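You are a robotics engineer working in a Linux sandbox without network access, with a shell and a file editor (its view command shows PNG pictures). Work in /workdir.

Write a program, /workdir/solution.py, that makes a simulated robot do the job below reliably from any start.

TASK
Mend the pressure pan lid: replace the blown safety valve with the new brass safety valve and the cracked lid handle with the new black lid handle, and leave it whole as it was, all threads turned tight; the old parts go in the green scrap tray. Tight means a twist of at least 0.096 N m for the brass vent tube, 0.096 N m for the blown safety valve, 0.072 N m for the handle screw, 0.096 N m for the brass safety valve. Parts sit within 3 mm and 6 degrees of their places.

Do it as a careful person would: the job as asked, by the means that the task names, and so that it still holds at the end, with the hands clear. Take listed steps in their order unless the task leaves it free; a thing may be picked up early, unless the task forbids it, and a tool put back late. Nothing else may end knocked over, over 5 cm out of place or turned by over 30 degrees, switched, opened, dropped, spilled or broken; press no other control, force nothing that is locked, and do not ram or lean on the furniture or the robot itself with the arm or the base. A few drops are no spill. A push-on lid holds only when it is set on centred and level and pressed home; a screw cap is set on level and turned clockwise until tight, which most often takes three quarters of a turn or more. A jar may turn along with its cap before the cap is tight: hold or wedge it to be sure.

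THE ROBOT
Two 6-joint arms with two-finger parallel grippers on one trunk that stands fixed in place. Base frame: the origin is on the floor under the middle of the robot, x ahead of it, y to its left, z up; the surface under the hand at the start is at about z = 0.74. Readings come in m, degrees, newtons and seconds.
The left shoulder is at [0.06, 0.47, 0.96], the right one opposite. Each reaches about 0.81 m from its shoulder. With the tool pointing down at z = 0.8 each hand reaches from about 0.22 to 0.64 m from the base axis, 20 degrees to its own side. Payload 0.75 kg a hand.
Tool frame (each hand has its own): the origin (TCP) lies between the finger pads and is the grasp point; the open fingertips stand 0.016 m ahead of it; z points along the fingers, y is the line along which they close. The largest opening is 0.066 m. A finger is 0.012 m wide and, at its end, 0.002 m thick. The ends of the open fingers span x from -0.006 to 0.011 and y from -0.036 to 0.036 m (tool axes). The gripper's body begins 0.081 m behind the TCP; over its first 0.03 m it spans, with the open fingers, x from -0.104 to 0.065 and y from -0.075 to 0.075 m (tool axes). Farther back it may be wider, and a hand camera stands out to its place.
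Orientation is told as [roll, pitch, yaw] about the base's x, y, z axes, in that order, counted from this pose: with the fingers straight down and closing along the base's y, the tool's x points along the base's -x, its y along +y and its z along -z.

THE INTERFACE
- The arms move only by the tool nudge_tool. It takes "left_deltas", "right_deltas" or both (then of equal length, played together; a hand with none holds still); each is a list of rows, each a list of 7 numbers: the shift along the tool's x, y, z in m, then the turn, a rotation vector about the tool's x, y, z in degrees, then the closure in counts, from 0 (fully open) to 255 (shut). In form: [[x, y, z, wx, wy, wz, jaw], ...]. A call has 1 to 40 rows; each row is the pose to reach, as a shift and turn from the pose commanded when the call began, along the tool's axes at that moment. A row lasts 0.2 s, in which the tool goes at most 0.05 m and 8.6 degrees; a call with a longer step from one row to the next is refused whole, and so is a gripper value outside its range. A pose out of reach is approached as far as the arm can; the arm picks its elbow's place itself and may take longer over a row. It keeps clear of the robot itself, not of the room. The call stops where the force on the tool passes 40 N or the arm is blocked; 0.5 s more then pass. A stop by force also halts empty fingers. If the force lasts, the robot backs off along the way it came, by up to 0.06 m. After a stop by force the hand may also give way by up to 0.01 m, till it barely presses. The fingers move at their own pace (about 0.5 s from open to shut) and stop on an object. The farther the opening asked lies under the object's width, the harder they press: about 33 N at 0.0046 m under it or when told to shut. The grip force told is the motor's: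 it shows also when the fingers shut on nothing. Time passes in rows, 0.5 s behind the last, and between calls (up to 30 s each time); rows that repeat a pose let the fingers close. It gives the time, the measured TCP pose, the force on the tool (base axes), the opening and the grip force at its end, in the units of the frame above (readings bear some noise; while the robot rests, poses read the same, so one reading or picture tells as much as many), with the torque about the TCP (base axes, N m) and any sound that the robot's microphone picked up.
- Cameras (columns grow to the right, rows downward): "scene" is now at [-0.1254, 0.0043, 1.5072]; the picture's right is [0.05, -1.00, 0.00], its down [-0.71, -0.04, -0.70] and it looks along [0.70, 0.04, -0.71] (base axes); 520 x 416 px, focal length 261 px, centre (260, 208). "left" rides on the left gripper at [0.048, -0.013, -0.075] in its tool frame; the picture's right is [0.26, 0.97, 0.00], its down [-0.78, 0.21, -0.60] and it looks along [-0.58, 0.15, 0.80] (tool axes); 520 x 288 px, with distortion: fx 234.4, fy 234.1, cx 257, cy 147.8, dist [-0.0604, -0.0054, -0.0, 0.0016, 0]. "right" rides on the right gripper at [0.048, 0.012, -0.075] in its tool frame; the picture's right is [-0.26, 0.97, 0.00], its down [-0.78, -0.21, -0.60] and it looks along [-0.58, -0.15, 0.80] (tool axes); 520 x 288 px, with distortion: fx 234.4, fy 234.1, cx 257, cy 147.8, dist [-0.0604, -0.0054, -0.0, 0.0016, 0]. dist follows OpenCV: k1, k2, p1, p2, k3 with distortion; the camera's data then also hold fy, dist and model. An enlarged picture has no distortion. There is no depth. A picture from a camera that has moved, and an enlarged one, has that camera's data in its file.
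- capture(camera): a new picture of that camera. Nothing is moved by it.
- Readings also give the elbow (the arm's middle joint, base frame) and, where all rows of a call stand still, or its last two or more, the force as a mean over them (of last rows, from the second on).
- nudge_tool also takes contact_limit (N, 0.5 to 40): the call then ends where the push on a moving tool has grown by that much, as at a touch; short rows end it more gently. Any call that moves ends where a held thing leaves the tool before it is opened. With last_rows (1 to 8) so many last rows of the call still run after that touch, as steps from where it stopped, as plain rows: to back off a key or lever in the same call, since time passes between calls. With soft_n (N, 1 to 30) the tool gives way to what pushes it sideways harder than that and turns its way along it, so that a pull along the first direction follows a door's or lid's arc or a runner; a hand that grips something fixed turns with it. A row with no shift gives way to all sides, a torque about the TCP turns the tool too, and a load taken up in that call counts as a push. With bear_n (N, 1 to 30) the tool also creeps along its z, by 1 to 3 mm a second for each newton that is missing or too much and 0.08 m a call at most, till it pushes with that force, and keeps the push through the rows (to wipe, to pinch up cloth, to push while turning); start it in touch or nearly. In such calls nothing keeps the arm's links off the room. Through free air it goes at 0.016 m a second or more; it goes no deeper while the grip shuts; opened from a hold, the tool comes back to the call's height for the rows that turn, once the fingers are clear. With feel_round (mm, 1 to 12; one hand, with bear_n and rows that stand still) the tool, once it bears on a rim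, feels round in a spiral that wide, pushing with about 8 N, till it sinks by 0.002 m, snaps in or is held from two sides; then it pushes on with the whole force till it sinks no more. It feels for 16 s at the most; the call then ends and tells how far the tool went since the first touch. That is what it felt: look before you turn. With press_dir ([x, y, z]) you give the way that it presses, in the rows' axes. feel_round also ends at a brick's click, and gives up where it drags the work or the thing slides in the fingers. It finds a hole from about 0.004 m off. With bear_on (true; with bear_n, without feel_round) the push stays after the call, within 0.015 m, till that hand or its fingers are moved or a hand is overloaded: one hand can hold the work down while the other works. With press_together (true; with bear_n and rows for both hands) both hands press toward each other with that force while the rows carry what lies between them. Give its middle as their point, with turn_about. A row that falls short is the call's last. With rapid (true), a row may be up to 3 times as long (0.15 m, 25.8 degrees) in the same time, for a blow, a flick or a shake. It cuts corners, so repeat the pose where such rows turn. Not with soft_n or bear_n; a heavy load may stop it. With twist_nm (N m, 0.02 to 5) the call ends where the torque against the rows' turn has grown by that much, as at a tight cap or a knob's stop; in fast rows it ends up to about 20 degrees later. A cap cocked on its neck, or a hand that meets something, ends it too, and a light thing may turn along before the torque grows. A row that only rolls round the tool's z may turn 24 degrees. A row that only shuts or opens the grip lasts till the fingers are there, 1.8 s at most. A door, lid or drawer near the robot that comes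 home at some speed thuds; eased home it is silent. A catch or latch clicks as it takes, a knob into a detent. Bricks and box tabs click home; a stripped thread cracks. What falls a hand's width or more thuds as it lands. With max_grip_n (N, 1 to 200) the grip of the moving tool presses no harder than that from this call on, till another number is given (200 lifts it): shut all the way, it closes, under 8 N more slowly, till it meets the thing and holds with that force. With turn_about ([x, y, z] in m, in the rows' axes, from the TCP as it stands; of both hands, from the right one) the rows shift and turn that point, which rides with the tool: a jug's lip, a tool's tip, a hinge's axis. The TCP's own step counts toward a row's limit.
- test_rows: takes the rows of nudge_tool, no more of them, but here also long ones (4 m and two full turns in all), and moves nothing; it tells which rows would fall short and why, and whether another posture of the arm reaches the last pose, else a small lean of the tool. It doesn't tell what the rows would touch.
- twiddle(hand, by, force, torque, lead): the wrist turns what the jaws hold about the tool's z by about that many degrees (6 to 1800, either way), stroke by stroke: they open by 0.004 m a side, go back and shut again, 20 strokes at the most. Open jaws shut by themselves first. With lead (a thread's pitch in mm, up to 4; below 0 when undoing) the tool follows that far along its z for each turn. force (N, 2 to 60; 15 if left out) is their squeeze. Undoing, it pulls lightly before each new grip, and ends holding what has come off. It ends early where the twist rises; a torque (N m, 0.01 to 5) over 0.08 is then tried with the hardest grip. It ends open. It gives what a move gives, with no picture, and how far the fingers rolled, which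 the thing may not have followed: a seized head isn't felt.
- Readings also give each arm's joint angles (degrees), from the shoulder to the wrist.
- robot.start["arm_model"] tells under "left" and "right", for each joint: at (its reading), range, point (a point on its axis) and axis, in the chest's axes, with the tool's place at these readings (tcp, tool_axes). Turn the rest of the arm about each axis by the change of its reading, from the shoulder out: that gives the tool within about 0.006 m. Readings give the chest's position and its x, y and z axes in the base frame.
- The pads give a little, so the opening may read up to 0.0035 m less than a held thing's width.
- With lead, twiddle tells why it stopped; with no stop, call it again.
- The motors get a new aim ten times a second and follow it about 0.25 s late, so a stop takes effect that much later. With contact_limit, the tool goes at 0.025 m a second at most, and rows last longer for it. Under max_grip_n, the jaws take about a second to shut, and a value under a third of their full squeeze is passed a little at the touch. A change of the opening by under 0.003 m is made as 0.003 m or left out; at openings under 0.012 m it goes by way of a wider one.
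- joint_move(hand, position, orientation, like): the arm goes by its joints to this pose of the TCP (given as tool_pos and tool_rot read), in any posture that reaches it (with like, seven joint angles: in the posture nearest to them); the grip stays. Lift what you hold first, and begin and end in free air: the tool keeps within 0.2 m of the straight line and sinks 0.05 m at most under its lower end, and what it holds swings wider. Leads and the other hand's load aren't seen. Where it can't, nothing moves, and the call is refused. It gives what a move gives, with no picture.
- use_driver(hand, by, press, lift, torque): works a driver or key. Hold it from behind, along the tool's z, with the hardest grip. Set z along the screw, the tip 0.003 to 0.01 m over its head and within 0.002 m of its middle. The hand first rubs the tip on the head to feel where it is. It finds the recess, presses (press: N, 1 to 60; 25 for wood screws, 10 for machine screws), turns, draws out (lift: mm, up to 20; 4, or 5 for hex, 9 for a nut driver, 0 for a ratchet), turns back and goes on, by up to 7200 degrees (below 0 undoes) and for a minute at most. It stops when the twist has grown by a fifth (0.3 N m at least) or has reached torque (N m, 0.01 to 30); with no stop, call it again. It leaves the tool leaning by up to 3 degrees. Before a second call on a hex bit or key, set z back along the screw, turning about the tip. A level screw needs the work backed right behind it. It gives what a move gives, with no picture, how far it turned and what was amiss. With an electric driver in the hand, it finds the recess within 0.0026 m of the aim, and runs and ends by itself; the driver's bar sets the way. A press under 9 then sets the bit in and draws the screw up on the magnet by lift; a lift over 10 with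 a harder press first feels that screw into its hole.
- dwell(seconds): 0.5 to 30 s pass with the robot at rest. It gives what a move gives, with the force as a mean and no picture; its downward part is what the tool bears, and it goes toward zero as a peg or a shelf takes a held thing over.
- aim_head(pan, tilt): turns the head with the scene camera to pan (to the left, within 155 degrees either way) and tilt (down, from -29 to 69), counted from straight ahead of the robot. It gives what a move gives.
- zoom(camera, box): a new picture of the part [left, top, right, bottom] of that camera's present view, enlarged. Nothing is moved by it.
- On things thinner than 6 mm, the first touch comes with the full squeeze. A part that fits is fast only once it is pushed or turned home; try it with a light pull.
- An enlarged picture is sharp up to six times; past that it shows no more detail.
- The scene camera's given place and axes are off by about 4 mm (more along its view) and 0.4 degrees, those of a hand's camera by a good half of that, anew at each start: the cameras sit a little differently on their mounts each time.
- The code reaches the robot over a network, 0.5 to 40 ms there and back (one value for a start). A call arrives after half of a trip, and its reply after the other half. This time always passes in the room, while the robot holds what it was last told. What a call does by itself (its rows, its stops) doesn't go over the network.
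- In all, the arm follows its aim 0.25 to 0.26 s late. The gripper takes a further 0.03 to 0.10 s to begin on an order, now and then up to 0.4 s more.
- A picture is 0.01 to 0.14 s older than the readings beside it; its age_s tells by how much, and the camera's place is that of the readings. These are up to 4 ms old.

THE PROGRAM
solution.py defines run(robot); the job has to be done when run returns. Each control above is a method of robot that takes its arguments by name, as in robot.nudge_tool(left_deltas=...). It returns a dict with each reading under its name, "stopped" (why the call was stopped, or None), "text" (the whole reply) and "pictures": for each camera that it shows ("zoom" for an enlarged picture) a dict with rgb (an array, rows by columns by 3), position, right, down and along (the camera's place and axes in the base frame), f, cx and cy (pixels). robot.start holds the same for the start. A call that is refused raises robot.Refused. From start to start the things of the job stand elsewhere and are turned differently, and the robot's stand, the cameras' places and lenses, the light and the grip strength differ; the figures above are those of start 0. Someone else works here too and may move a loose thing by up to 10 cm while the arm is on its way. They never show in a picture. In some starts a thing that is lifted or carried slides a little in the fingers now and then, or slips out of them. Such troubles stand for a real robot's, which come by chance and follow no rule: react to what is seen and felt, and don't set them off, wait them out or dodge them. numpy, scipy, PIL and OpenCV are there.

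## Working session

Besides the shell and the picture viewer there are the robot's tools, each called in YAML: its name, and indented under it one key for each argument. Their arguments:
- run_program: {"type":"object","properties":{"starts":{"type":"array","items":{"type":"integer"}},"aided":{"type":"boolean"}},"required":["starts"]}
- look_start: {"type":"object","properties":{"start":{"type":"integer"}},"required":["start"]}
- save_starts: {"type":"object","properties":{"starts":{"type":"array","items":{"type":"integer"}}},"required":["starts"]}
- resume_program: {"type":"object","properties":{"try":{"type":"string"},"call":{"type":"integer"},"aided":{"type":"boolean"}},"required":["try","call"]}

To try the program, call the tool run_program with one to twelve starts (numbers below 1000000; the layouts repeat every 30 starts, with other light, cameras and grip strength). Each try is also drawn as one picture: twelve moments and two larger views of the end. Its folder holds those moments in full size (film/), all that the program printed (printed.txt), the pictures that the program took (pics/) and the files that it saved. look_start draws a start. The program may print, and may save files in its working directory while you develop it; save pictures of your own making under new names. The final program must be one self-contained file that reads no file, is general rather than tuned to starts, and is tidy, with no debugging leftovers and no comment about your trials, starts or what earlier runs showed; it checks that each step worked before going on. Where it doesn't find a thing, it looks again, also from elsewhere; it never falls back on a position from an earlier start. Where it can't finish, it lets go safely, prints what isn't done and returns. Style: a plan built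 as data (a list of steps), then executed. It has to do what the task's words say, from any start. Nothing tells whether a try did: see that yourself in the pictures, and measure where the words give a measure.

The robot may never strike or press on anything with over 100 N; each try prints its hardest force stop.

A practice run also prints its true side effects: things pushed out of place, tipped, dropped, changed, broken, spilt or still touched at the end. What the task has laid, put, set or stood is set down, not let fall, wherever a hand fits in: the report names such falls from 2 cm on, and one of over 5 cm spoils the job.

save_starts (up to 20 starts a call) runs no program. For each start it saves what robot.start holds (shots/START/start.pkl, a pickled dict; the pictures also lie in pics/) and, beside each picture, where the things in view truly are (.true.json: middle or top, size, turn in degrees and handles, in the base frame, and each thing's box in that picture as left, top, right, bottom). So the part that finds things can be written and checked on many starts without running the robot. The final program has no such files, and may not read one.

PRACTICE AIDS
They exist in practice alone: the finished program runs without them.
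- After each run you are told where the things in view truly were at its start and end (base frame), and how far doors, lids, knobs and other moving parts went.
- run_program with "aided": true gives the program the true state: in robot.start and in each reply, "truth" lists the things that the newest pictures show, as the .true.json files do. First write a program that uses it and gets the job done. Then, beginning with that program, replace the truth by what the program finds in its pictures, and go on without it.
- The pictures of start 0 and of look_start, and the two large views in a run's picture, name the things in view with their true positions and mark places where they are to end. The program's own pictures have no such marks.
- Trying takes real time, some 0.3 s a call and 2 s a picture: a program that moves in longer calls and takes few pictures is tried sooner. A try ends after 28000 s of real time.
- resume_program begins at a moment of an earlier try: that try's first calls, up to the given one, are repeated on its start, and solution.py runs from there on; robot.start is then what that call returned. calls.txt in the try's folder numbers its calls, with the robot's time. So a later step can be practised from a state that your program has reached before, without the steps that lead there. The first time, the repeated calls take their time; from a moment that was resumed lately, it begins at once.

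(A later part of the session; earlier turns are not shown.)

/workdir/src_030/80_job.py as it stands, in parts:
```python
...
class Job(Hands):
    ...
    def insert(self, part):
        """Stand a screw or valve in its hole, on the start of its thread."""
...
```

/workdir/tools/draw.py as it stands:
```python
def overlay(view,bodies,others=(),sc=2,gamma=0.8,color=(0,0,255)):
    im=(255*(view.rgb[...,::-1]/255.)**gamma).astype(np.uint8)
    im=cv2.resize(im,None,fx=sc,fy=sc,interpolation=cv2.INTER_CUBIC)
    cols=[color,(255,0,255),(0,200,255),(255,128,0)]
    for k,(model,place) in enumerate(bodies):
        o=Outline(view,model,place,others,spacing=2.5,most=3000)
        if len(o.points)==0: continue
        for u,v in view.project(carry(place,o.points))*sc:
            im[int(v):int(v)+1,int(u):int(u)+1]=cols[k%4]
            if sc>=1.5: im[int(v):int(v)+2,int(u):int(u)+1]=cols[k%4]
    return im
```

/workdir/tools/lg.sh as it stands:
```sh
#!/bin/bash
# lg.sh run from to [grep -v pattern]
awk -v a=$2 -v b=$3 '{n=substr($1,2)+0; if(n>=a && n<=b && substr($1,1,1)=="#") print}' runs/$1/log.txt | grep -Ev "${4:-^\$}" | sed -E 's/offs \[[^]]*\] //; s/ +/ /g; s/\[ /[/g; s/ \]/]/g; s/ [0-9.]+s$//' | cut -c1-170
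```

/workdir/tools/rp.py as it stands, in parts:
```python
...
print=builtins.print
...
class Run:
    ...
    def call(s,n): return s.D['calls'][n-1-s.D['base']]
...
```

```bash
cd /workdir; tools/lg.sh 030_start41 870 1060 'xxx' | head -120
```

```text
#870 sight l lid 0.81 n600 w0 [-0. 0.9 -0.1 0. -0. -0.9] at 461 192 y-112.6 TRUE 461 173 760 y-113 t0
#870 refit l new valve 0.87 n291 w0 moved [0.1 0. 0.1 -0. -0.1 2.] on lid [46.1 0. 36.9] y74 t0 TRUE 447 142 779 y22 t0
#870 engage 2 rise 0.5 wound 1134 tip [1.4 0.1 38.9]
#870 WRENCHED new valve 1 calls 47 wound 1133 TRUE 447 142 779 y22 t0
#871 grip l 0.028 28.1 0.0
#872 plumb off -3.7 F [3.3 -2.6 -4.3]
#872 STEP 13 put the new handle on t 1456.7 real 2535
#874 travel l 2 to [498.4 528.8 851.8] miss [1.6 1.2 3.3 0.8 -0.5 0.3]
#876 sight l repair tray 0.86 n519 w0 [-1.1 -0.7 -1. 0. 0.2 -0.1] at 533 464 y1.7 TRUE 540 455 760 y-89 t0
#876 refit l new handle 0.90 n452 w0 moved [0.4 -0.8 -0.9 1.3 -0.1 -0.1] on repair tray [-143.9 66.5 2.8] y0 t1 TRUE 538 520 773 y1 t0
#876 TAKE left new handle cost 0.1 lean 1 open 44 tip [115. 0. 38.5] q [-8. 32. 96. 3. 49. -4.]
#877 travel l 1 to [501.8 528.2 824.2] miss [1.8 0.9 1.9 0.1 -0.5 -0.5]
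#879 sight l repair tray 0.91 n587 w0 [0.1 -0.4 -0.2 0. 0. 0.] at 533 464 y1.7 TRUE 540 455 760 y-89 t0
#879 refit l new handle 0.88 n415 w0 moved [-0.1 0. 0.3 -1.5 -0.1 0.] on repair tray [-143.9 65.2 2.8] y0 t0 TRUE 538 520 773 y1 t0
#883 settle 3 [-0.3 0.3 -1. -0.3 -0.1 -0.2]
#885 sight l repair tray 0.90 n560 w0 [-0. -0.3 0.1 0. -0. -0.] at 533 463 y1.7 TRUE 540 455 760 y-89 t0
#885 refit l new handle 0.88 n437 w0 moved [-0. 0. 0.4 -1.2 0. 0.] on repair tray [-144. 64.1 3.2] y0 t1 TRUE 538 520 773 y1 t0
#885 line_up 0 [-0.3 -0.1 -18.4 -1.4 -0.1 -0.1]
#886 plumb off 0.6 F [0. -0.1 3.1]
#888 line_up 2 [-1.1 -0.1 -2.8 -1.4 -0.2 0.1]
#890 sink 2 left -0.2 xyz [503.8 527.8 781.7] F [1.1 -0.1 1.1]
#891 grip l 0.0 29.7 33.0
#892 plumb off -0.5 F [6.9 1.5 -5.3]
#893 refit l new handle 0.83 n266 w0 moved [-0.2 -0. -0.1 0.2 -0.3 0.4] on left [117.3 -1. 54.] y-179 t2 TRUE 538 520 796 y1 t1
#895 travel l 2 to [504.5 503.7 791.1] miss [0.4 0.9 1. 0.6 -0.5 -0.3]
#895 SIDE TEST
#896 grip l 0.06 59.7 0.0
#897 plumb off 0.3 F [2.4 -0.4 -3.2]
#898 grip l 0.0 0.0 23.6
#898 PUT left new handle lid [0. 0. 0.] 0 cost 0.8 lean 2 open 45 q [47. 44. 73. 4. 59. -64.]
#901 travel l 3 to [448.1 70.5 819.8] miss [-0.2 -2.7 1.9 -0.7 -0.1 0.1]
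#903 sight l lid 0.84 n549 w0 [-0.7 1.7 1.7 0.3 0. -0.3] at 461 192 y-112.7 TRUE 461 173 760 y-113 t0
#903 >>> Setback in 'put the new handle on': the new handle has slipped out of the fingers
#904 bear 0 xyz [447. 73.9 814.3] F [3.5 -3.6 -0.1]
#905 plumb off -3.1 F [2. -1.3 -4.5]
#906 grip l 0.0 0.0 23.9
#906 SET DOWN new handle 3 None True
#907 bear 0 xyz [444.8 75. 824.1] F [5.7 -5.9 -1.1]
#908 grip l 0.014 13.9 0.0
#909 plumb off -1.3 F [8.3 -9.4 -3.6]
#909 SEARCH new handle [([546.0, 499.0, 782.0], 89)]
#912 travel l 2 to [279.9 549.9 1064.] miss [4.2 0.7 -5. 0.6 1. -0.5]
#920 guesses 915 [446.6 80.] 0.88@296,65 0.76@291,196 0.74@296,-55
#920 guesses 916 [446.6 390.9] 0.85@488,365 0.84@294,273 0.80@356,429
#920 guesses 917 [446.6 -231.] 0.91@595,-244 0.86@299,-103 0.77@291,-337
#920 guesses 918 [757.6 80.] 0.66@757,194 0.54@912,-46 0.52@781,-1
#920 guesses 919 [757.6 -231.] 0.96@600,-249 0.79@888,-138 0.76@602,-85
#920 guesses 920 [757.6 390.9] 0.77@883,366 0.66@772,337 0.58@600,360
#921 travel r 1 to [574.5 -260.2 890.2] miss [3.9 2.7 5. 0.9 -0.8 0.]
#922 sight r scrap tray 0.83 n428 w0 [-0.6 -2.3 -0.6 -0. 0.2 -0.3] at 546 -181 y0.8 TRUE 545 -190 755 y-90 t0
#924 travel r 1 to [559.5 -263.1 895.] miss [-1.9 -0.8 1.5 0.1 -0.3 0.2]
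#925 sight r scrap tray 0.93 n424 w0 [0.3 0.7 -0.1 -0. -0. 0.3] at 546 -181 y0.9 TRUE 545 -190 755 y-90 t0
#926 identify new handle [600.3 -249.7 759.2] False [15. 16. 13. 17. 14. 17. 46. 49. 45. 47. 53. 52. 53. 53. 47. 17. 39. 33. 50. 51. 48. 43.]
#927 travel r 1 to [280.3 -549.9 1064.] miss [1.5 -1.7 1.5 -0.6 1.8 0.1]
#929 travel l 3 to [404.4 122.6 940.] miss [-1.1 -4.5 3.3 -1.1 -0.2 -0.]
#930 guesses 930 [446.6 80.] 0.76@437,-72 0.70@575,-63 0.51@432,41
#931 travel l 1 to [488.7 365.7 893.1] miss [1.3 -1.6 1.2 0.3 -0.3 -0.]
#932 sight l repair tray 0.81 n410 w0 [-1.1 0.4 -0.5 -0. 0.2 0.1] at 532 464 y1.8 TRUE 540 455 760 y-89 t0
#934 travel l 1 to [485.6 369.6 893.9] miss [-0.8 0.2 1.4 0.1 0.1 0.2]
#935 sight l repair tray 0.76 n505 w0 [0.3 0.7 -0. 0. -0. 0.1] at 532 464 y1.8 TRUE 540 455 760 y-89 t0
#936 identify new handle [488.7 365.7 759.2] False [48. 47. 40. 58. 54. 52. 40. 38. 46. 46. 40. 39. 38. 38. 46. 44. 45. 46. 46. 46. 49. 49.]
#937 travel l 1 to [387.9 402.9 940.] miss [1.4 -0.8 -1.4 0.3 0.4 -0.4]
#938 guesses 938 [446.6 390.9] 0.85@464,372 0.75@388,457 0.72@580,261
#939 travel l 1 to [464.8 372. 893.1] miss [1.8 -2.8 4.7 -0.2 -0.3 -0.3]
#940 sight l repair tray 0.73 n428 w0 [0.2 -0.9 -0.1 -0. 0. -0.1] at 533 463 y1.8 TRUE 540 455 760 y-89 t0
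#942 travel l 1 to [466.2 369.3 896.8] miss [0.8 0.2 0.3 -0.2 -0.5 -0.2]
#943 sight l repair tray 0.78 n485 w0 [-0.4 1. 0.1 0. -0. 0.1] at 532 464 y1.8 TRUE 540 455 760 y-89 t0
#944 identify new handle [464.8 372. 759.2] False [49. 48. 49. 43. 43. 41. 38. 34. 44. 47. 24. 35. 38. 47. 36. 52. 49. 45. 37. 42. 49. 41.]
#945 travel l 1 to [356.1 429. 904.7] miss [-2.8 1.9 -3.1 0.3 0.5 0.1]
#946 identify new handle [356.1 429. 770.7] False [33. 50. 26. 27. 50. 25. 20. 46. 34. 29. 42. 33. 36. 50. 32. 29. 46. 26. 19. 51. 37. 27.]
#947 travel l 1 to [279.9 549.9 1064.] miss [2. 2.7 -0.3 0.4 0.8 0.1]
#948 travel r 2 to [395.6 -262.6 940.] miss [4.4 3. 5.4 0.8 -0.9 0.5]
#949 guesses 949 [446.6 -231.] 0.74@569,-240 0.70@364,-94 0.67@564,-371
#950 travel r 1 to [280.3 -549.9 1064.] miss [1. 1.4 0.1 -0.5 0.6 -0.1]
#952 travel l 3 to [406. -28.1 879.6] miss [-0.2 -0.8 3.9 -0.6 0.3 -0.]
#953 identify new handle [437.1 -72.9 757.2] False [24. 35. 37. 31. 32. 40. 32. 22. 36. 31. 31. 27. 28. 44. 44. 36. 37. 41. 40. 21. 35. 33.]
#955 travel l 2 to [279.9 549.9 1064.] miss [3.2 1.9 0.1 0.8 0.9 0.3]
#957 travel r 4 to [407.9 -110.2 888.2] miss [-1.5 5.4 4.3 0.9 0.1 0.1]
#958 identify new handle [427.2 -90.2 757.2] False [22. 37. 24. 41. 24. 34. 18. 18. 47. 26. 15. 20. 23. 37. 32. 40. 22. 36. 19. 17. 43. 34.]
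#960 travel r 2 to [280.3 -549.9 1064.] miss [1.6 1.8 -1.8 -0. 0.7 0.]
#962 travel l 4 to [547.2 -29. 865.5] miss [-4.7 -5.9 8.9 -1.1 -0.5 -0.3]
#963 identify new handle [602.2 -85.3 757.2] False [46. 43. 47. 40. 37. 51. 47. 49. 35. 28. 47. 44. 46. 44. 50. 47. 39. 47. 49. 46. 24. 38.]
#964 travel l 1 to [602.6 166.6 901.8] miss [-2. -0. 4.1 0.5 -0.1 -0.2]
#965 guesses 965 [757.6 80.] 0.83@861,-71 0.60@899,160 0.58@767,169
#967 travel l 2 to [279.9 549.9 1064.] miss [2.1 1.3 -4.3 -0.1 0.6 -0.3]
#969 travel r 4 to [365. -94.9 904.7] miss [-4.4 1.8 4.8 0.8 0.3 0.3]
#971 travel r 1 to [361.9 -85.3 906.9] miss [-2.6 0.9 1.8 0.3 0.1 0.4]
#972 identify new handle [365. -94.9 770.7] False [18. 22. 34. 22. 17. 37. 24. 21. 21. 24. 38. 36. 53. 54. 37. 36. 54. 51. 36. 36. 36. 33.]
#974 travel r 2 to [280.3 -549.9 1064.] miss [4. -2.7 2.1 -0.5 0.8 0.2]
#975 travel l 3 to [554.6 272.2 888.2] miss [6.9 -4.2 6.6 -0.7 -1.1 0.2]
#976 identify new handle [580.4 261.9 757.2] False [5. 2. 12. 12. 10. 10. 8. 7. 12. 3. 9. 15. 6. 3. 10. 12. 12. 10. 8. 6. 11. 3.]
#977 travel l 1 to [520.9 -6.7 865.5] miss [3.5 -0.9 4.3 -0.7 -0.3 0.1]
#978 identify new handle [575.6 -63.3 757.2] False [45. 44. 43. 42. 33. 39. 39. 50. 31. 45. 45. 39. 42. 41. 41. 45. 33. 34. 36. 51. 33. 47.]
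#980 travel l 2 to [279.9 549.9 1064.] miss [2.6 -0.5 -1.7 0.4 0.7 0.1]
#981 travel r 3 to [623.9 -276.8 922.7] miss [4.5 1.9 8.1 0.3 -1.2 0.4]
#982 guesses 982 [757.6 -231.] 0.92@618,-249 0.66@857,-78 0.63@904,-345
#983 travel r 1 to [567.8 -269.3 895.1] miss [0.6 3.6 0.1 0.1 -0.1 0.4]
#984 sight r scrap tray 0.88 n482 w0 [-0.1 -0. -0.3 0.1 0. 0.2] at 546 -181 y1.2 TRUE 545 -190 755 y-90 t0
#985 identify new handle [618.4 -249.3 772.7] False [43. 22. 33. 27. 20. 27. 20. 41. 43. 43. 34. 51. 46. 29. 29. 28. 21. 35. 22. 40. 46. 41.]
#986 travel r 1 to [543.8 -252.3 890.2] miss [0.1 0.1 0. -0.2 0.3 0.]
#987 sight r scrap tray 0.94 n401 w0 [-0.3 -0.8 0.7 0. 0.1 -0.3] at 546 -182 y1.0 TRUE 545 -190 755 y-90 t0
#988 identify new handle [569.2 -240.8 759.2] False [42. 30. 26. 28. 29. 19. 23. 27. 26. 34. 40. 40. 41. 32. 26. 28. 27. 22. 23. 18. 27. 36.]
#989 travel r 1 to [280.3 -549.9 1064.] miss [0.8 -1.9 -5.1 -0.4 1.1 -0.1]
#990 travel l 2 to [388.9 457.4 893.1] miss [0.6 -3.6 -0.1 0. -0.2 -0.4]
#991 sight l repair tray 0.84 n404 w0 [0.3 -0.4 -0.3 0. 0.1 -0.1] at 533 464 y1.8 TRUE 540 455 760 y-89 t0
#992 identify new handle [388.9 457.4 759.2] False [25. 40. 32. 43. 27. 33. 34. 7. 5. 14. 36. 38. 26. 45. 40. 43. 30. 35. 33. 8. 7. 16.]
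#993 travel l 1 to [617.1 406.8 922.7] miss [1.2 -2. 4.3 -0.4 -0.9 -0.4]
#994 guesses 994 [757.6 390.9] 0.64@895,281 0.53@609,362 0.53@904,542
#995 travel l 1 to [464.1 522.4 911.1] miss [-2.9 0.8 2.5 0.4 0.4 0.1]
#996 sight l repair tray 0.82 n353 w0 [0.4 -0.6 -0.2 0. 0. 0.] at 533 464 y1.8 TRUE 540 455 760 y-89 t0
#998 travel l 1 to [458.2 527.6 910.2] miss [2.4 -0.3 0.9 0.1 -0.2 0.1]
#999 sight l repair tray 0.82 n187 w0 [-0.8 0.7 0.4 0. 0.1 0.1] at 532 464 y1.9 TRUE 540 455 760 y-89 t0
#1000 identify new handle [464.1 522.4 777.2] False [41. 41. 29. 43. 43. 44. 40. 41. 40. 41. 43. 42. 41. 42. 31. 52. 51. 51. 32. 42. 40. 41.]
#1001 travel l 1 to [562.7 527.2 890.2] miss [2.1 -1. 3. 0.1 -0.7 -0.3]
#1002 sight l repair tray 1.00 n259 w0 [-0.3 -1.8 -0.2 -0. 0. -0.] at 532 464 y1.9 TRUE 540 455 760 y-89 t0
#1004 travel l 1 to [577.1 548.6 885.9] miss [0.4 1.5 3.1 0.1 -0.2 0.1]
#1005 sight l repair tray 0.84 n226 w0 [0.8 0.8 0.1 0.1 -0.1 0.1] at 533 464 y1.9 TRUE 540 455 760 y-89 t0
#1006 identify new handle [590.3 530.3 759.2] False [35. 35. 52. 50. 59. 58. 61. 61. 64. 66. 54. 52. 65. 60. 43. 45. 44. 45. 60. 62. 63. 64.]
#1007 travel l 1 to [279.9 549.9 1064.] miss [1.9 -0.5 -2.5 -0. 1. -0.1]
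#1017 guesses 1010 [446.6 80.] 0.88@291,-75 0.86@291,79 0.82@291,211
```

```bash
cd /workdir; cat /tmp/w/ins.py; python3 /tmp/w/ins.py '[23][90]' 'inner screw|outer screw' | cut -c1-230
```

```text
import re,glob,sys
for f in sorted(glob.glob('/workdir/runs/0%s*/log.txt'%sys.argv[1]),key=lambda s:(s.split('/')[3][:3],int(s.split('start')[1].split('/')[0]))):
    L=open(f).read().split('\n'); i=0
    for i,l in enumerate(L):
        m=re.search(r'PUT left (%s) lid'%sys.argv[2],l)
        if not m: continue
        q=re.search(r'q \[(.*)\]',l).group(1).replace('.','').split()[-1]
        out=[]; rel=False; hand=''
        for x in L[i+1:i+400]:
            if 'PUT' in x or 'STEP' in x or '>>>' in x: out.append('!!'+x[6:50]); break
            if ' sink ' in x: out.append('s%s/%d'%(re.search(r'left (\S+)',x).group(1),float(x.split('F [')[1].strip(']').split()[-1])))
            elif 'plumb off' in x and not rel: out.append('p%s/%d'%(re.search(r'off (\S+)',x).group(1),float(x.split('F [')[1].strip(']').split()[-1])))
            elif 'bear 2' in x: rel=True
            elif 'refit' in x and not rel: hand=re.search(r'on left \[(.*?)\]',x).group(1).split() if 'on left' in x else hand
            elif 'refit' in x and rel:
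                g=re.search(r'on lid \[(.*?)\] y\S+ (t\d+)(?: TRUE \d+ \d+ (\d+) y\S+ (t\d+))?',x); out.append('=> %s %s T%s %s'%(' '.join(g.group(1).split()),g.group(2),g.group(3),g.group(4)) if g else x); break
        print(f.split('/')[3].replace('start',''),l.split()[0],m.group(1)[:5],'q',q,','.join(hand),' '.join(out)[-150:])
029_3 #1030 outer q 146 3.6,0.2,12.2 s0.2/1 p1.9/6 s1.3/1 => -2.8 1.4 -0. t0 T801 t0
029_3 #1087 outer q 146 4.,0.,15.5 s0.2/2 p2.4/6 s3.6/6 => -2.6 1.6 -0. t0 T802 t3
029_3 #1145 outer q 148 6.9,-0.1,9.9  p5.7/-5 s3.1/7 p-0.5/-4 s2.8/7 p-1.9/-4 s2.7/3 p-1.9/-4 s3.0/4 p-0.0/-4 s3.4/6 p0.6/-3 s3.1/8 p-1.2/-3 !!>>> Setback in 'stand the outer screw in its
029_5 #1197 outer q 133 4.9,0.,12. s-0.7/1 p2.3/6 s3.2/2 => -0.6 -0.7 0. t0 T801 t0
029_5 #1242 inner q -47 2.2,0.1,11.7 s1.2/2 p2.2/2 s1.2/5 => -0.7 0.2 0. t0 T801 t0
029_7 #1243 outer q 109 5.4,0.1,12. -0.6/-2 s5.5/7 p2.1/-3 s5.2/5 p-0.2/-4 s4.9/8 p-0.3/-2 s3.0/5 p-2.7/-5 s5.0/8 p-0.9/-4 s3.2/5 p-2.0/-4 s1.4/2 p1.0/3 s1.9/4 => -1.9 -3. -0. t0 T801 t0
029_7 #1425 inner q 108 2.7,0.,11. p-0.4/-3 s4.0/7 p-0.4/-3 s4.0/7 p-1.9/-3 s2.5/5 p-1.4/-4 s4.6/3 p-0.0/-5 s4.4/8 p-1.8/-4 s4.4/4 p1.0/-3 !!>>> Setback in 'stand the inner screw in its
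029_7 #1599 inner q 107 2.8,0.,10.9 s0.3/2 p2.5/6 s3.3/3 => -2. -0.1 -0. t0 T801 t0
029_9 #1172 outer q 123 5.8,0.3,13.7 s-0.3/2 p1.2/4 s2.2/4 => -0.9 -7.3 -0. t0 T801 t0
029_9 #1221 inner q 120 3.9,0.2,12.5 s4.1/8 p-0.3/-3 s4.4/6 p0.1/-2 s-0.2/1 p2.9/4 s1.5/3 => -0.5 -4.6 -0. t0 T801 t0
029_10 #948 outer q 115 5.,0.,13. s2.1/2 p-0.7/-4 s0.7/2 p3.3/7 s4.3/3 => 109.5 -1.3 57.1 t0 T790 t0
029_10 #1015 inner q -61 1.4,-0.,12.5 s4.3/5 p1.6/-2 s-0.6/2 p2.3/7 s3.4/2 => -0.8 -1.4 0. t0 T801 t0
030_8 #1097 inner q -19 3.6,-0.,12.2 s4.0/9 p-1.9/-4 s-0.2/2 p1.2/4 s0.9/2 => 86.1 -0.1 57.2 t0 T790 t0
030_8 #1158 outer q -25 4.5,0.,12.9 s4.3/7 p-2.1/-3 s1.1/2 p2.6/4 s1.0/2 => 110.2 -0.2 57. t0 T790 t0
030_16 #980 inner q -76 3.6,-0.,11.5 p-0.4/-3 s4.4/8 p-1.9/-4 s2.3/4 p-1.9/-4 s2.8/6 p-3.7/-4 s4.6/7 p-0.8/-4 s4.6/8 p0.2/-2 s4.5/8 p-1.1/-4 !!>>> Setback in 'stand the inner screw in its
030_32 #890 inner q -74 3.1,0.1,12.4 s4.2/7 p-2.1/-4 s4.5/6 p-1.6/-4 s-0.6/1 p2.3/5 s3.6/4 => 85.8 -0.7 57.3 t0 T790 t0
030_32 #962 outer q 109 6.3,0.2,12.6 s4.1/7 p-2.2/-3 s4.0/6 p-1.2/-2 s0.1/2 p2.2/2 s0.8/6 => 109.7 -0.2 57. t1 T790 t0
030_33 #874 inner q 144 1.8,0.1,12.2 s1.4/1 p2.1/4 s3.2/3 => 85.3 1.4 56.9 t2 T792 t8
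030_33 #931 outer q 145 4.7,0.1,12.6 s-0.0/1 p2.5/7 s3.6/1 => 107.3 0.8 56.9 t2 T790 t9
030_34 #1092 inner q 116 4.2,0.,12. s-3.0/1 p2.2/5 s1.0/0 => 85.8 0.2 57. t1 T790 t0
030_34 #1136 outer q 115 3.8,0.1,13. s-0.0/0 p2.6/6 s3.6/4 => 110.2 -3.3 56.8 t0 T790 t17
030_34 #1191 outer q 108 4.6,-0.,12.4 p-2.0/-3 s4.7/6 p-1.9/-2 s3.7/4 p-1.1/-3 s6.3/8 p-0.7/-3 s5.7/4 p0.9/-3 s5.2/8 p-1.1/-5 s5.3/6 p-0.1/-2 !!>>> Setback in 'stand the outer screw in its
030_37 #962 inner q -57 2.3,0.,12.1 .0/-2 s5.0/10 p-1.7/-3 s4.4/7 p-0.7/-2 s4.3/10 p-2.3/-3 s4.4/6 p-2.1/-4 s4.7/8 p-1.6/-2 s4.7/6 p-1.7/-4 !!>>> Setback in 'stand the inner screw in its
030_37 #1173 inner q -57 2.7,-0.,12.4 s4.4/6 p0.1/-4 s1.5/2 p1.9/2 s0.7/5 => 85.9 -0.2 57.1 t0 T790 t0
030_37 #1241 outer q 125 5.9,0.1,12.2 s0.2/1 p2.4/8 s1.6/1 => 109.9 0.3 57. t0 T790 t0
```

```bash
cd /workdir; cat > /tmp/w/t42.py <<'E'
import sys; sys.path.insert(0,'/workdir/tools')
from rp import *
R=Run(sys.argv[1])
for n in range(int(sys.argv[2]),int(sys.argv[3])):
    c=R.call(n); r=c['reply']
    print(n,c['control'],r.get('t'),r.get('left_tool_pos'),r.get('left_opening'),r.get('stopped'),[(t['centre'],t['yaw'],t['tilt']) for t in r.get('truth') or [] if t['name']==sys.argv[4] and 'centre' in t])
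E
python3 /tmp/w/t42.py 030_start42 872 881 'steel hand guard'; cat runs/030_start42/printed.txt | tail -30; cat runs/030_start32/printed.txt | tail
```

```text
872 nudge_tool 1457.1 [0.4142, 0.0634, 0.8099] 0.0328 None [([0.424, 0.087, 0.802], -115.0, 0)]
873 zoom None None None None [([0.424, 0.087, 0.802], -115.0, 0)]
874 zoom None None None None [([0.424, 0.087, 0.802], -115.0, 0)]
875 nudge_tool 1459.0 [0.4145, 0.0631, 0.81] 0.0328 None [([0.424, 0.086, 0.802], -115.0, 1)]
876 nudge_tool 1460.0 [0.4144, 0.0632, 0.8099] 0.0488 None [([0.364, -0.042, 0.801], -134.0, 0)]
877 nudge_tool 1462.3 [0.4133, 0.0643, 0.8243] 0.0488 None [([0.364, -0.042, 0.801], -134.0, 0)]
878 zoom None None None None [([0.364, -0.042, 0.801], -134.0, 0)]
879 zoom None None None None [([0.364, -0.042, 0.801], -134.0, 0)]
880 nudge_tool 1465.0 [0.4129, 0.0648, 0.824] 0.0488 None [([0.364, -0.042, 0.801], -134.0, 0)]
Setback in 'put the guard on': the guard is not where it was
Setback in 'put the guard on': the fingers missed the guard
Setback in 'put the guard on': the fingers missed the guard
Setback in 'put the guard on': the fingers missed the guard
Setback in 'put the guard on': the fingers missed the guard
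Setback in 'put the guard on': the fingers missed the guard
left: ['put the guard on'] real 2893
Setback in 'lay the guard in the repair tray': the guard has slipped out of the fingers
left: [] real 4978
```

```bash
cd /workdir; python3 /tmp/w/ins.py '[23][890]' 'new valve' | cut -c1-250; sed -e 's/PUT left (%s) lid/PUT left (%s) repair tray/; s/on lid \\\[/on repair tray \\[/' /tmp/w/ins.py > /tmp/w/ins2.py; python3 /tmp/w/ins2.py '30' 'inner screw|outer screw|new valve' | cut -c1-200
```

```text
029_2 #689 new v q 65 1.1,0.4,16. s-0.7/2 s-0.7/2 => 45.9 -0.1 40.2 t1 T782 t0
029_3 #801 new v q 135 6.5,-0.3,11.3 s1.0/3 s0.9/3 => 46.5 -0.8 41. t0 T782 t0
029_4 #721 new v q 60 0.2,0.,16.5  p-0.7/-6 s2.9/4 p-1.4/-5 s5.3/5 p3.2/-3 s5.1/5 p-0.3/-4 s4.6/5 p-0.9/-5 s6.4/9 p1.8/-3 s6.2/7 p-1.0/-5 !!>> Setback in 'stand the new valve in its ho
029_4 #957 new v q 65 0.2,0.,16.5 4.9/6 p-1.0/-4 s3.8/4 p-0.1/-5 s4.0/3 p1.7/-5 s5.8/6 p-0.6/-4 s7.3/9 p1.3/4 s7.8/7 p1.2/2 s7.3/8 p0.8/2 !!>>> Setback in 'stand the new valve in its h
029_4 #1193 new v q -61 1.4,-0.,14.7 s3.3/5 p-2.5/-4 s0.3/2 s0.3/2 => 46. 0.1 40.1 t1 T782 t0
029_5 #743 new v q 10 3.6,0.3,16.3 s0.9/1 s-0.1/2 => 45.9 -0. 40.6 t0 T782 t0
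029_7 #840 new v q -48  !!>> Setback in 'stand the new valve in its ho
029_7 #888 new v q -58 3.2,-0.,14.5 s3.6/6 p-2.8/-4 s0.2/3 s0.2/3 => 46.1 0.1 40.6 t0 T782 t0
029_9 #748 new v q 130 9.5,-0.1,14.7 3/6 p-1.2/-6 s2.3/7 p-2.7/-5 s2.4/4 p-0.1/-6 s2.7/4 p-2.4/-5 s2.8/7 p-3.2/-5 s2.5/7 p-1.9/-6 s2.4/3 p1.3/-6 s0.2/3 s0.2/3 => 46.4 -0.3 40.8 t1 T782 t0
029_10 #680 new v q -26 0.9,0.3,14.1 s-1.1/1 s-1.1/1 => 41.5 -3.9 41. t2 T785 t0
029_10 #727 new v q 88 2.4,0.2,13.5 s-0.5/6 s-0.5/6 => 45.8 -0.1 40.2 t1 T782 t0
029_16 #761 new v q -40 2.5,0.1,14.5 s-1.0/1 s-1.0/1 => 46.1 0.1 40.5 t0 T782 t0
030_8 #818 new v q -48 -2.,0.1,14.5 s2.4/5 p-2.1/-4 s3.3/7 p-2.9/-5 s1.8/2 p-2.2/-5 s3.4/5 p-2.0/-4 s2.4/3 p-1.3/-5 s0.1/3 s-0.1/3 => 46. 0.1 40.1 t1 T782 t0
030_16 #758 new v q -42 1.,0.1,14.1 s0.3/4 s0.1/4 => 46. 0. 40.5 t0 T782 t0
030_31 #739 new v q 136 2.2,0.1,16. s3.2/7 p-2.8/-4 s1.2/2 s0.1/1 => 45.9 -0. 40.4 t0 T782 t0
030_32 #653 new v q 67 -0.,0.3,15.9 s0.1/4 s-0.1/4 => 45.8 -0. 40.1 t0 T782 t0
030_33 #660 new v q -49 -1.7,0.2,15.2 s0.2/3 s0.0/3 => 46. 0. 40.4 t1 T782 t0
030_34 #697 new v q 71 2.2,0.1,14.6  p1.1/-5 s3.9/5 p-2.9/-5 s2.8/4 p-0.1/-5 s3.5/6 p-0.2/-5 s6.4/9 p-0.5/-4 s2.3/4 p1.5/-5 s3.6/5 p-1.9/-5 !!>> Setback in 'stand the new valve in its ho
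030_34 #863 new v q 88 0.5,0.1,14.2 s0.7/6 s0.5/6 => 45.8 0. 40.2 t0 T782 t0
030_37 #686 new v q 89  !!>> Setback in 'stand the new valve in its ho
030_37 #744 new v q -28 4.1,0.1,16.1 s0.5/3 s0.3/5 => 46. 0. 40.4 t0 T782 t0
030_41 #728 new v q -39 3.6,0.,16.5 s3.1/6 p-1.8/-3 s0.1/8 s-0.1/8 => 46. 0.1 40.4 t0 T782 t0
030_42 #656 new v q 81 4.1,0.3,16.1 s0.3/5 s0.1/5 => 45.7 -0. 40.3 t0 T782 t0
030_48 #660 new v q 57 -0.6,0.7,13.8 s7.4/13 p0.8/5 s9.3/13 p2.5/6 s16.4/20 p9.8/15 s10.5/11 p4.4/6 s23.9/19 p17.1/24 s34.3/32 !!>> Setback in 'stand the new valve in its ho
030_48 #953 new v q -72 0.1,0.1,15.7 s1.1/3 s0.8/2 => 45.9 0.1 40.2 t1 T782 t0
030_8 #412 inner q -57 3.2,0.,13.1 s0.1/2 p-0.2/1 s0.7/8 => -71. 0.1 22.1 t1 T755 t0
030_8 #459 outer q 79 5.1,0.,14.4 s0.2/2 p0.1/5 s1.1/4 => -30.6 0. 22.1 t0 T755 t0
030_16 #428 inner q 60 2.9,0.,12.6 s-1.8/2 p0.7/7 s1.6/12 => -70.7 0.5 22.2 t1 T755 t0
030_16 #477 outer q 49 4.7,0.,14.9 s0.8/2 p0.4/4 s1.3/10 => -30.9 0.7 22.2 t0 T755 t0
030_30 #569 inner q -82 4.1,0.1,13.7 s0.2/2 p0.8/5 s1.7/12 => -70.3 0. 22.3 t0 T755 t0
030_31 #365 inner q -99 3.3,-0.,14.7 s4.9/15 p0.3/-5 s-0.1/2 p1.0/9 s1.8/5 => -69.4 -0.5 22.3 t0 T755 t0
030_31 #432 outer q 64 4.9,0.1,15.4 s0.4/2 p0.7/3 s1.7/7 => -31.3 0.7 22.2 t1 T755 t0
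030_32 #355 inner q -81 3.5,0.1,12.6 s0.2/2 p0.3/6 s1.3/6 => -71.4 -0.1 22.3 t0 T755 t0
030_32 #410 outer q 53 4.9,0.1,15.7 s0.1/1 p0.3/5 s1.4/1 => -27.9 -1. 21.9 t2 T755 t11
030_33 #328 inner q -55 2.5,0.1,12.4 s-0.1/2 p0.8/8 s1.8/9 => -70.6 -1.1 22.3 t1 T755 t0
030_33 #379 outer q -79 4.5,0.1,15.2 s-0.5/2 p1.0/5 s1.9/8 => -31. -1.4 22.5 t0 T755 t0
030_34 #405 inner q 48 3.,0.,14. s0.3/2 p0.9/5 s1.8/6 => -68.9 0.2 22.3 t0 T755 t0
030_34 #449 outer q 60 6.4,0.,14.1 s-0.1/2 p0.9/4 s1.7/5 => -30.2 0.7 21.9 t1 T755 t0
030_37 #385 inner q -58 2.4,0.1,14. s0.3/2 p0.4/4 s1.3/11 => -71.4 0.4 22.4 t0 T755 t0
030_37 #435 outer q 71 5.1,0.,15.5 s-0.6/3 p0.5/9 s1.4/8 => -30.3 0.1 22. t0 T755 t0
030_37 #1068 inner q -87 2.4,0.,11.9 s0.9/3 p1.0/10 s2.0/8 => -71.2 0.1 22.3 t0 T755 t0
030_41 #383 inner q -85 4.8,-0.,14. s-0.8/2 p0.2/3 s1.1/8 => -69.1 0.3 22.3 t1 T755 t0
030_41 #439 outer q 53 4.7,-0.1,14.8 s0.0/2 p0.6/5 s1.6/4 => -31.4 -0.5 22.5 t0 T755 t0
030_42 #334 inner q -80 3.1,0.2,13. s0.5/2 p0.7/2 s1.4/8 => -70.3 0.6 22.3 t0 T755 t0
030_42 #393 outer q 88 5.3,0.1,14.8 s0.5/3 p0.9/7 s2.0/3 => -29.9 0.5 22.3 t0 T755 t1
030_47 #374 inner q -75 2.6,0.1,13.5 s0.5/1 p1.7/2 s1.5/11 => -70.4 -0.2 22.3 t0 T755 t0
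030_47 #426 outer q 88 4.1,0.1,14.3 s3.5/12 p-0.1/-4 s0.5/2 p0.7/3 s1.6/7 => -29.5 1. 22.3 t1 T755 t0
030_48 #364 inner q -69 3.4,0.,12. s-0.0/2 p0.5/8 s1.6/3 => -70.3 -0.7 22.3 t0 T755 t0
030_48 #412 outer q 66 5.4,0.,14.8 s0.1/3 p0.4/3 s0.9/10 => -31. 0.6 22.2 t0 T755 t0
```

```bash
cd /workdir; python3 /tmp/w/ins.py '[23][90]' 'new handle|guard' | cut -c1-220; for r in runs/029_*; do echo $r $(grep -c Setback $r/log.txt) $(tail -1 $r/log.txt | cut -c1-100); done
```

```text
029_2 #836 new h q -70 115.4,-0.,53.7 s-0.9/1 p-0.1/1 s-0.4/2 => 0.3 0.6 -0.9 t0 T769 t0
029_3 #928 new h q -29 115.5,-1.1,54.7 s-2.0/0 p-0.6/-4 s0.3/2 => -1.8 -0.9 0.5 t1 T769 t0
029_3 #978 guard q -29 122.9,-1.2,75.9 s2.0/5 => -2. 1.2 -0.2 t0 T801 t0
029_4 #1335 new h q -75 123.1,-1.,17.2 s-0.0/0 p-0.5/3 s0.4/3 => -1.2 -0.1 0.1 t0 TNone None
029_4 #1386 guard q 107 -131.4,-4.4,36.9 s2.3/1 => -1.5 -0.2 0. t0 TNone None
029_4 #1437 guard q 33 21.1,122.3,71.8 s1.3/1 => -0.9 0.8 -0. t0 T801 t0
029_4 #1493 guard q 100 -134.4,5.1,30.4 s1.8/3 => -3.1 -1.4 -0.3 t0 T801 t0
029_4 #1541 guard q 98 -134.7,3.6,21.2 s2.4/5 => -0.5 2.9 0.2 t0 T801 t0
029_4 #1601 guard q 100 -133.1,-3.7,21.4 s1.7/3 => 0.2 -1.9 -0.8 t0 T801 t0
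029_4 #1658 guard q 100 -133.9,-1.2,21.6 s1.9/5 => -1.4 -1.6 -0.6 t0 T801 t0
029_5 #873 new h q -44 114.8,-0.9,53.2 s-0.2/1 p0.9/3 s-0.8/2 => -0.6 1.6 -1.9 t0 T769 t0
029_5 #927 guard q -44 125.8,-0.5,70.2 s1.5/3 => -1.2 2.3 4.9 t2 T801 t0
029_5 #982 guard q -45 125.9,3.4,68.9 s2.1/4 => -0.3 2. 0.4 t1 T801 t0
029_5 #1033 guard q -45 126.6,-0.2,68.7 s3.3/3 => 1.6 2.8 0.9 t0 T801 t0
029_5 #1091 guard q -46 125.1,2.2,67.5 s2.4/3 => -3. 0.4 3.2 t1 T801 t0
029_5 #1142 guard q -45 125.2,-4.1,76.9 s2.1/4 => 0.1 1.9 0.6 t0 T801 t0
029_7 #1023 new h q -67 114.,0.5,55. s3.5/9 p-3.1/-4 s0.1/2 p0.8/1 s1.3/5 => -0. -1.1 -0.9 t0 TNone None
029_7 #1091 guard q 110 -119.5,-0.9,71.3 s1.7/2 => -1. -0.6 -0. t0 TNone None
029_7 #1150 guard q -67 124.9,3.9,72.4 s2.0/5 => 2.3 1.6 -1.7 t1 T801 t0
029_7 #1193 guard q -70 124.4,-3.3,75.1 s2.1/6 => 0.1 0. -0.8 t0 T801 t0
029_9 #1005 new h q -53 119.1,-0.7,48.3 s0.8/1 p0.3/1 s0.5/2 => 0.4 -1.4 -1.9 t0 T769 t0
029_9 #1060 guard q -53 124.1,-2.,74.3 s1.5/3 => -1.3 0.6 0.8 t2 T801 t0
029_9 #1115 guard q -54 125.6,-3.7,75. s0.7/4 => -1.2 -1.6 0.6 t1 T801 t0
029_10 #849 new h q -56 116.8,0.1,53.8 s-0.6/2 p-0.6/1 s0.1/3 => 0.3 -1.4 -1.1 t0 T769 t0
029_10 #900 guard q -56 125.7,-2.8,72.6 s2.4/6 => -2.5 -3. 3.8 t1 T801 t0
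030_8 #1003 new h q -19 117.2,-0.8,54.5 s-1.0/0 p-1.4/0 s-0.4/0 => -1.1 0.1 -0.9 t0 T769 t0
030_8 #1050 guard q -21 124.9,-5.5,72.9 s1.4/5 => -0.6 1.6 -0.8 t0 T801 t0
030_16 #877 new h q -71 116.6,-1.6,53.2 s-1.4/1 p-0.0/-4 s0.3/1 => -0.2 -0.9 -0.5 t0 T769 t0
030_16 #920 guard q -73 125.7,-2.7,71.1 s2.5/7 => 0.8 -0.5 -0.6 t0 T801 t0
030_31 #861 new h q -70 115.1,-2.1,55. s2.7/8 p-3.6/-4 s-0.4/1 p-0.0/3 s0.7/5 => 1.4 1.3 -0.5 t0 T769 t0
030_32 #776 new h q -70 114.7,0.6,53.2 s3.1/6 p-3.3/-4 s-0.8/2 p0.3/6 s1.4/4 => 0.5 2.5 0.3 t0 T769 t0
030_32 #841 guard q -71 120.5,-3.6,76.5 s1.3/4 => -0.6 -1.8 0.3 t0 T801 t0
030_33 #776 new h q -31 119.1,-1.8,53.2 s-0.7/1 p-2.3/2 s-1.3/2 => -1.4 0.3 -0.4 t1 T769 t0
030_33 #819 guard q -31 122.2,4.2,76.4 s2.1/8 => 1.1 -0.8 -0.6 t0 T801 t0
030_34 #992 new h q -65 121.,-0.2,38.9 s-0.5/2 p0.7/2 s1.6/3 => -0.4 -1.3 0.4 t0 TNone None
030_34 #1041 guard q -63 131.8,-1.2,57.4 s1.7/4 => 0.6 0.3 0.5 t0 T801 t0
030_37 #865 new h q -54 114.5,-0.1,55. s-0.9/1 p-0.1/1 s0.4/3 => 0. -0.9 -0.6 t0 TNone None
030_37 #912 guard q 119 -126.,2.9,56.1 s0.8/4 => 0.7 -1. -0.7 t0 T801 t0
030_41 #898 new h q -64  !!>> Setback in 'put the new handle on': the n
030_42 #773 new h q -66 113.1,-1.5,53.2 s3.7/7 p-2.9/-4 s1.2/3 p1.0/3 s1.3/4 => -0.1 -1.1 -0.3 t0 T769 t0
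030_42 #845 guard q 107 -126.3,-0.1,57.7 s0.1/2 => 0.6 2.7 -1.3 t1 TNone None
runs/029_start0 6 #666 >>> left: ['lay the cracked handle in the scrap tray'] real 1683
runs/029_start1 6 #967 >>> left: ['undo the outer screw'] real 2379
runs/029_start10 5 #4679 >>> halted; real 7521
runs/029_start11 6 #1696 >>> left: ['put the blown valve in the scrap tray'] real 3014
runs/029_start16 6 #915 >>> left: ['put the new handle on'] real 2267
runs/029_start2 7 #921 >>> left: ['put the guard on'] real 2152
runs/029_start3 6 #1362 >>> left: ['stand the outer screw in its hole'] real 2953
runs/029_start4 8 #1691 >>> left: ['put the guard on'] real 3150
runs/029_start5 5 #2481 >>> left: [] real 6226
runs/029_start7 9 #3788 >>> halted; real 8861
runs/029_start8 6
runs/029_start9 7 #2579 >>> left: ['tighten the inner screw'] real 5076
```

```bash
cd /workdir; tools/lg.sh 030_start34 690 822 'sight|refit' | head -70; cat /tmp/w/tr.py
```

```text
#692 line_up 7 [-2.7 1.2 -2.6 -0. 1.3 0.]
#694 sink 2 left -0.1 xyz [378.2 376.7 752.5] F [-0.8 0.6 3.1]
#695 grip l 0.0 19.2 33.5
#696 plumb off 1.5 F [3.2 -0.7 -5.8]
#697 PUT left new valve lid [46. 0. 40.4] -30 cost 7.0 lean 38 open 35 q [34. 41. 90. 48. 52. 71.]
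#701 travel l 4 to [374.5 116.4 817.8] miss [-0.7 1.1 -0.9 0.2 -0.2 -0.3]
#707 travel l 3 to [398.7 79.7 803.4] miss [1.2 -0.5 1.2 -0.3 -0.4 -0.]
#711 settle 3 [-0.5 0.5 0.7 0.1 0.2 -0.1]
#716 settle 3 [0.2 -0.3 0. -0.1 -0. 0.2]
#719 line_up 1 [-1.2 1.1 -4. 0.7 0.4 -0.4]
#721 sink 2 left 3.2 xyz [395.9 76.2 777.] F [-3.4 2.5 5.5]
#722 plumb off -2.9 F [1.9 -2.4 -5.5]
#726 settle 4 [2.1 -1.7 1.7 -0.3 -0.2 0.4]
#735 line_up 7 [-0. 1.8 -0.8 -0.8 1.7 0.1]
#737 sink 2 left 3.6 xyz [398.1 77. 777.3] F [-3.9 1.9 4.3]
#738 plumb off 1.1 F [3.7 -3.7 -5.]
#740 settle 2 [-0.1 0.5 -1.2 0.3 0.2 -0.1]
#746 line_up 4 [-1.4 0.8 -4. 0.4 0.7 -0.1]
#748 sink 2 left 3.9 xyz [396.5 75.7 777.6] F [-5.5 1.8 5.6]
#749 plumb off -2.9 F [4.1 -3.9 -5.3]
#750 settle 1 [0.5 -0. 0.8 -0.1 0.3 -0.2]
#759 line_up 7 [-0.2 0.2 -0.7 -1.4 2.4 0.3]
#761 sink 2 left 2.8 xyz [399.3 78.1 776.6] F [-6.1 4.3 4.5]
#762 plumb off -0.1 F [6.9 -5.2 -5.]
#765 settle 3 [0. -0.6 0.5 0.5 0. -0.3]
#770 line_up 3 [-0.9 1. -3.8 1. 0.7 -0.]
#772 sink 2 left 3.5 xyz [397.2 77.2 777.1] F [-1.2 1.8 6.1]
#773 plumb off -0.2 F [6.9 -4.6 -5.1]
#775 settle 2 [1.1 -0.7 -0.4 -0.2 0.4 0.1]
#784 line_up 7 [-1.7 0.6 -4.9 0.7 1.6 0.2]
#786 sink 2 left 6.4 xyz [401.2 74.7 780.] F [-6.1 4.8 9.]
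#787 plumb off -0.5 F [1.4 -1.8 -4.6]
#791 settle 4 [1.8 -1.6 0.9 -0.5 0. 0.1]
#800 line_up 7 [0.9 0.6 0.9 -2.9 2.4 -0.1]
#802 sink 2 left 2.3 xyz [399.5 78.6 776.] F [-3.4 1.2 4.2]
#803 plumb off 1.5 F [5.9 -3.9 -5.4]
#807 settle 4 [0.2 0.3 -0.7 0.4 0.2 -0.4]
#816 line_up 7 [-1.7 0.8 -5. 0.6 0.8 0.2]
#818 sink 2 left 3.6 xyz [397.2 75.6 777.2] F [-5.3 5. 5.5]
#819 plumb off -1.9 F [4.7 -4.3 -5.5]
#819 >>> Setback in 'stand the new valve in its hole': the new valve does not go into its place
#820 bear 0 xyz [397.7 76.6 783.] F [0.8 -0.3 -2.1]
#821 plumb off -2.9 F [3.4 -3.3 -5.5]
#822 PUT left new valve None [515. 525. 747.] -120 cost 2.7 lean 35 open 35 q [-21. 50. 78. 31. 73. 48.]
import sys; sys.path.insert(0,'/workdir/tools')
from rp import *
QUIET[0]=True
def trace(run,a,b,name):
    R=Run(run); job=R.job; arm=job.left; t=job.things[name]
    looks={l['n']:l for l in R.looks if l['f']=='refit'}
    ok=False
    for n in range(a,b):
        c=R.call(n)
        if n in looks:
            restore(job,looks[n]['after'],True); ok=t.holder is arm
            tag='look'
        elif c['control']=='nudge_tool':
            job.link.now=c['reply']; arm.read(); tag='rows%d'%len(c['args']['left_deltas'])
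        else: continue
        if not ok: continue
        hole=t.post.seat[:3,3]
        if t.kind is SCREWS: hole=(hole+carry(job.things['guard'].seat,hole))/2*[1,1,0]+[0,0,0.052]
        m=carry(job.lid.place,hole); f=carry(t.place,t.kind.foot)
        rad=unit((m-arm.chain.points[0])*(1,1,0)); tan=np.cross(UP,rad)
        d=(f-m)*1e3; ax=t.place[:3,2]
        sl=arm.slopes(carry(t.seat,t.kind.foot)); way=sl[:3,1]/sl[2,1]
        print(n,tag,'rad %.1f tan %.1f z %.1f'%(d@rad,d@tan,d[2]),'| at mouth rad %.1f'%((d-way*d[2])@rad),'tilt %.1f %.1f'%(np.degrees(ax@rad),np.degrees(ax@tan)),'q',' '.join('%.2f'%x for x in arm.joints),'Fz %.0f'%arm.force[2])
trace(sys.argv[1],int(sys.argv[2]),int(sys.argv[3]),sys.argv[4])
```

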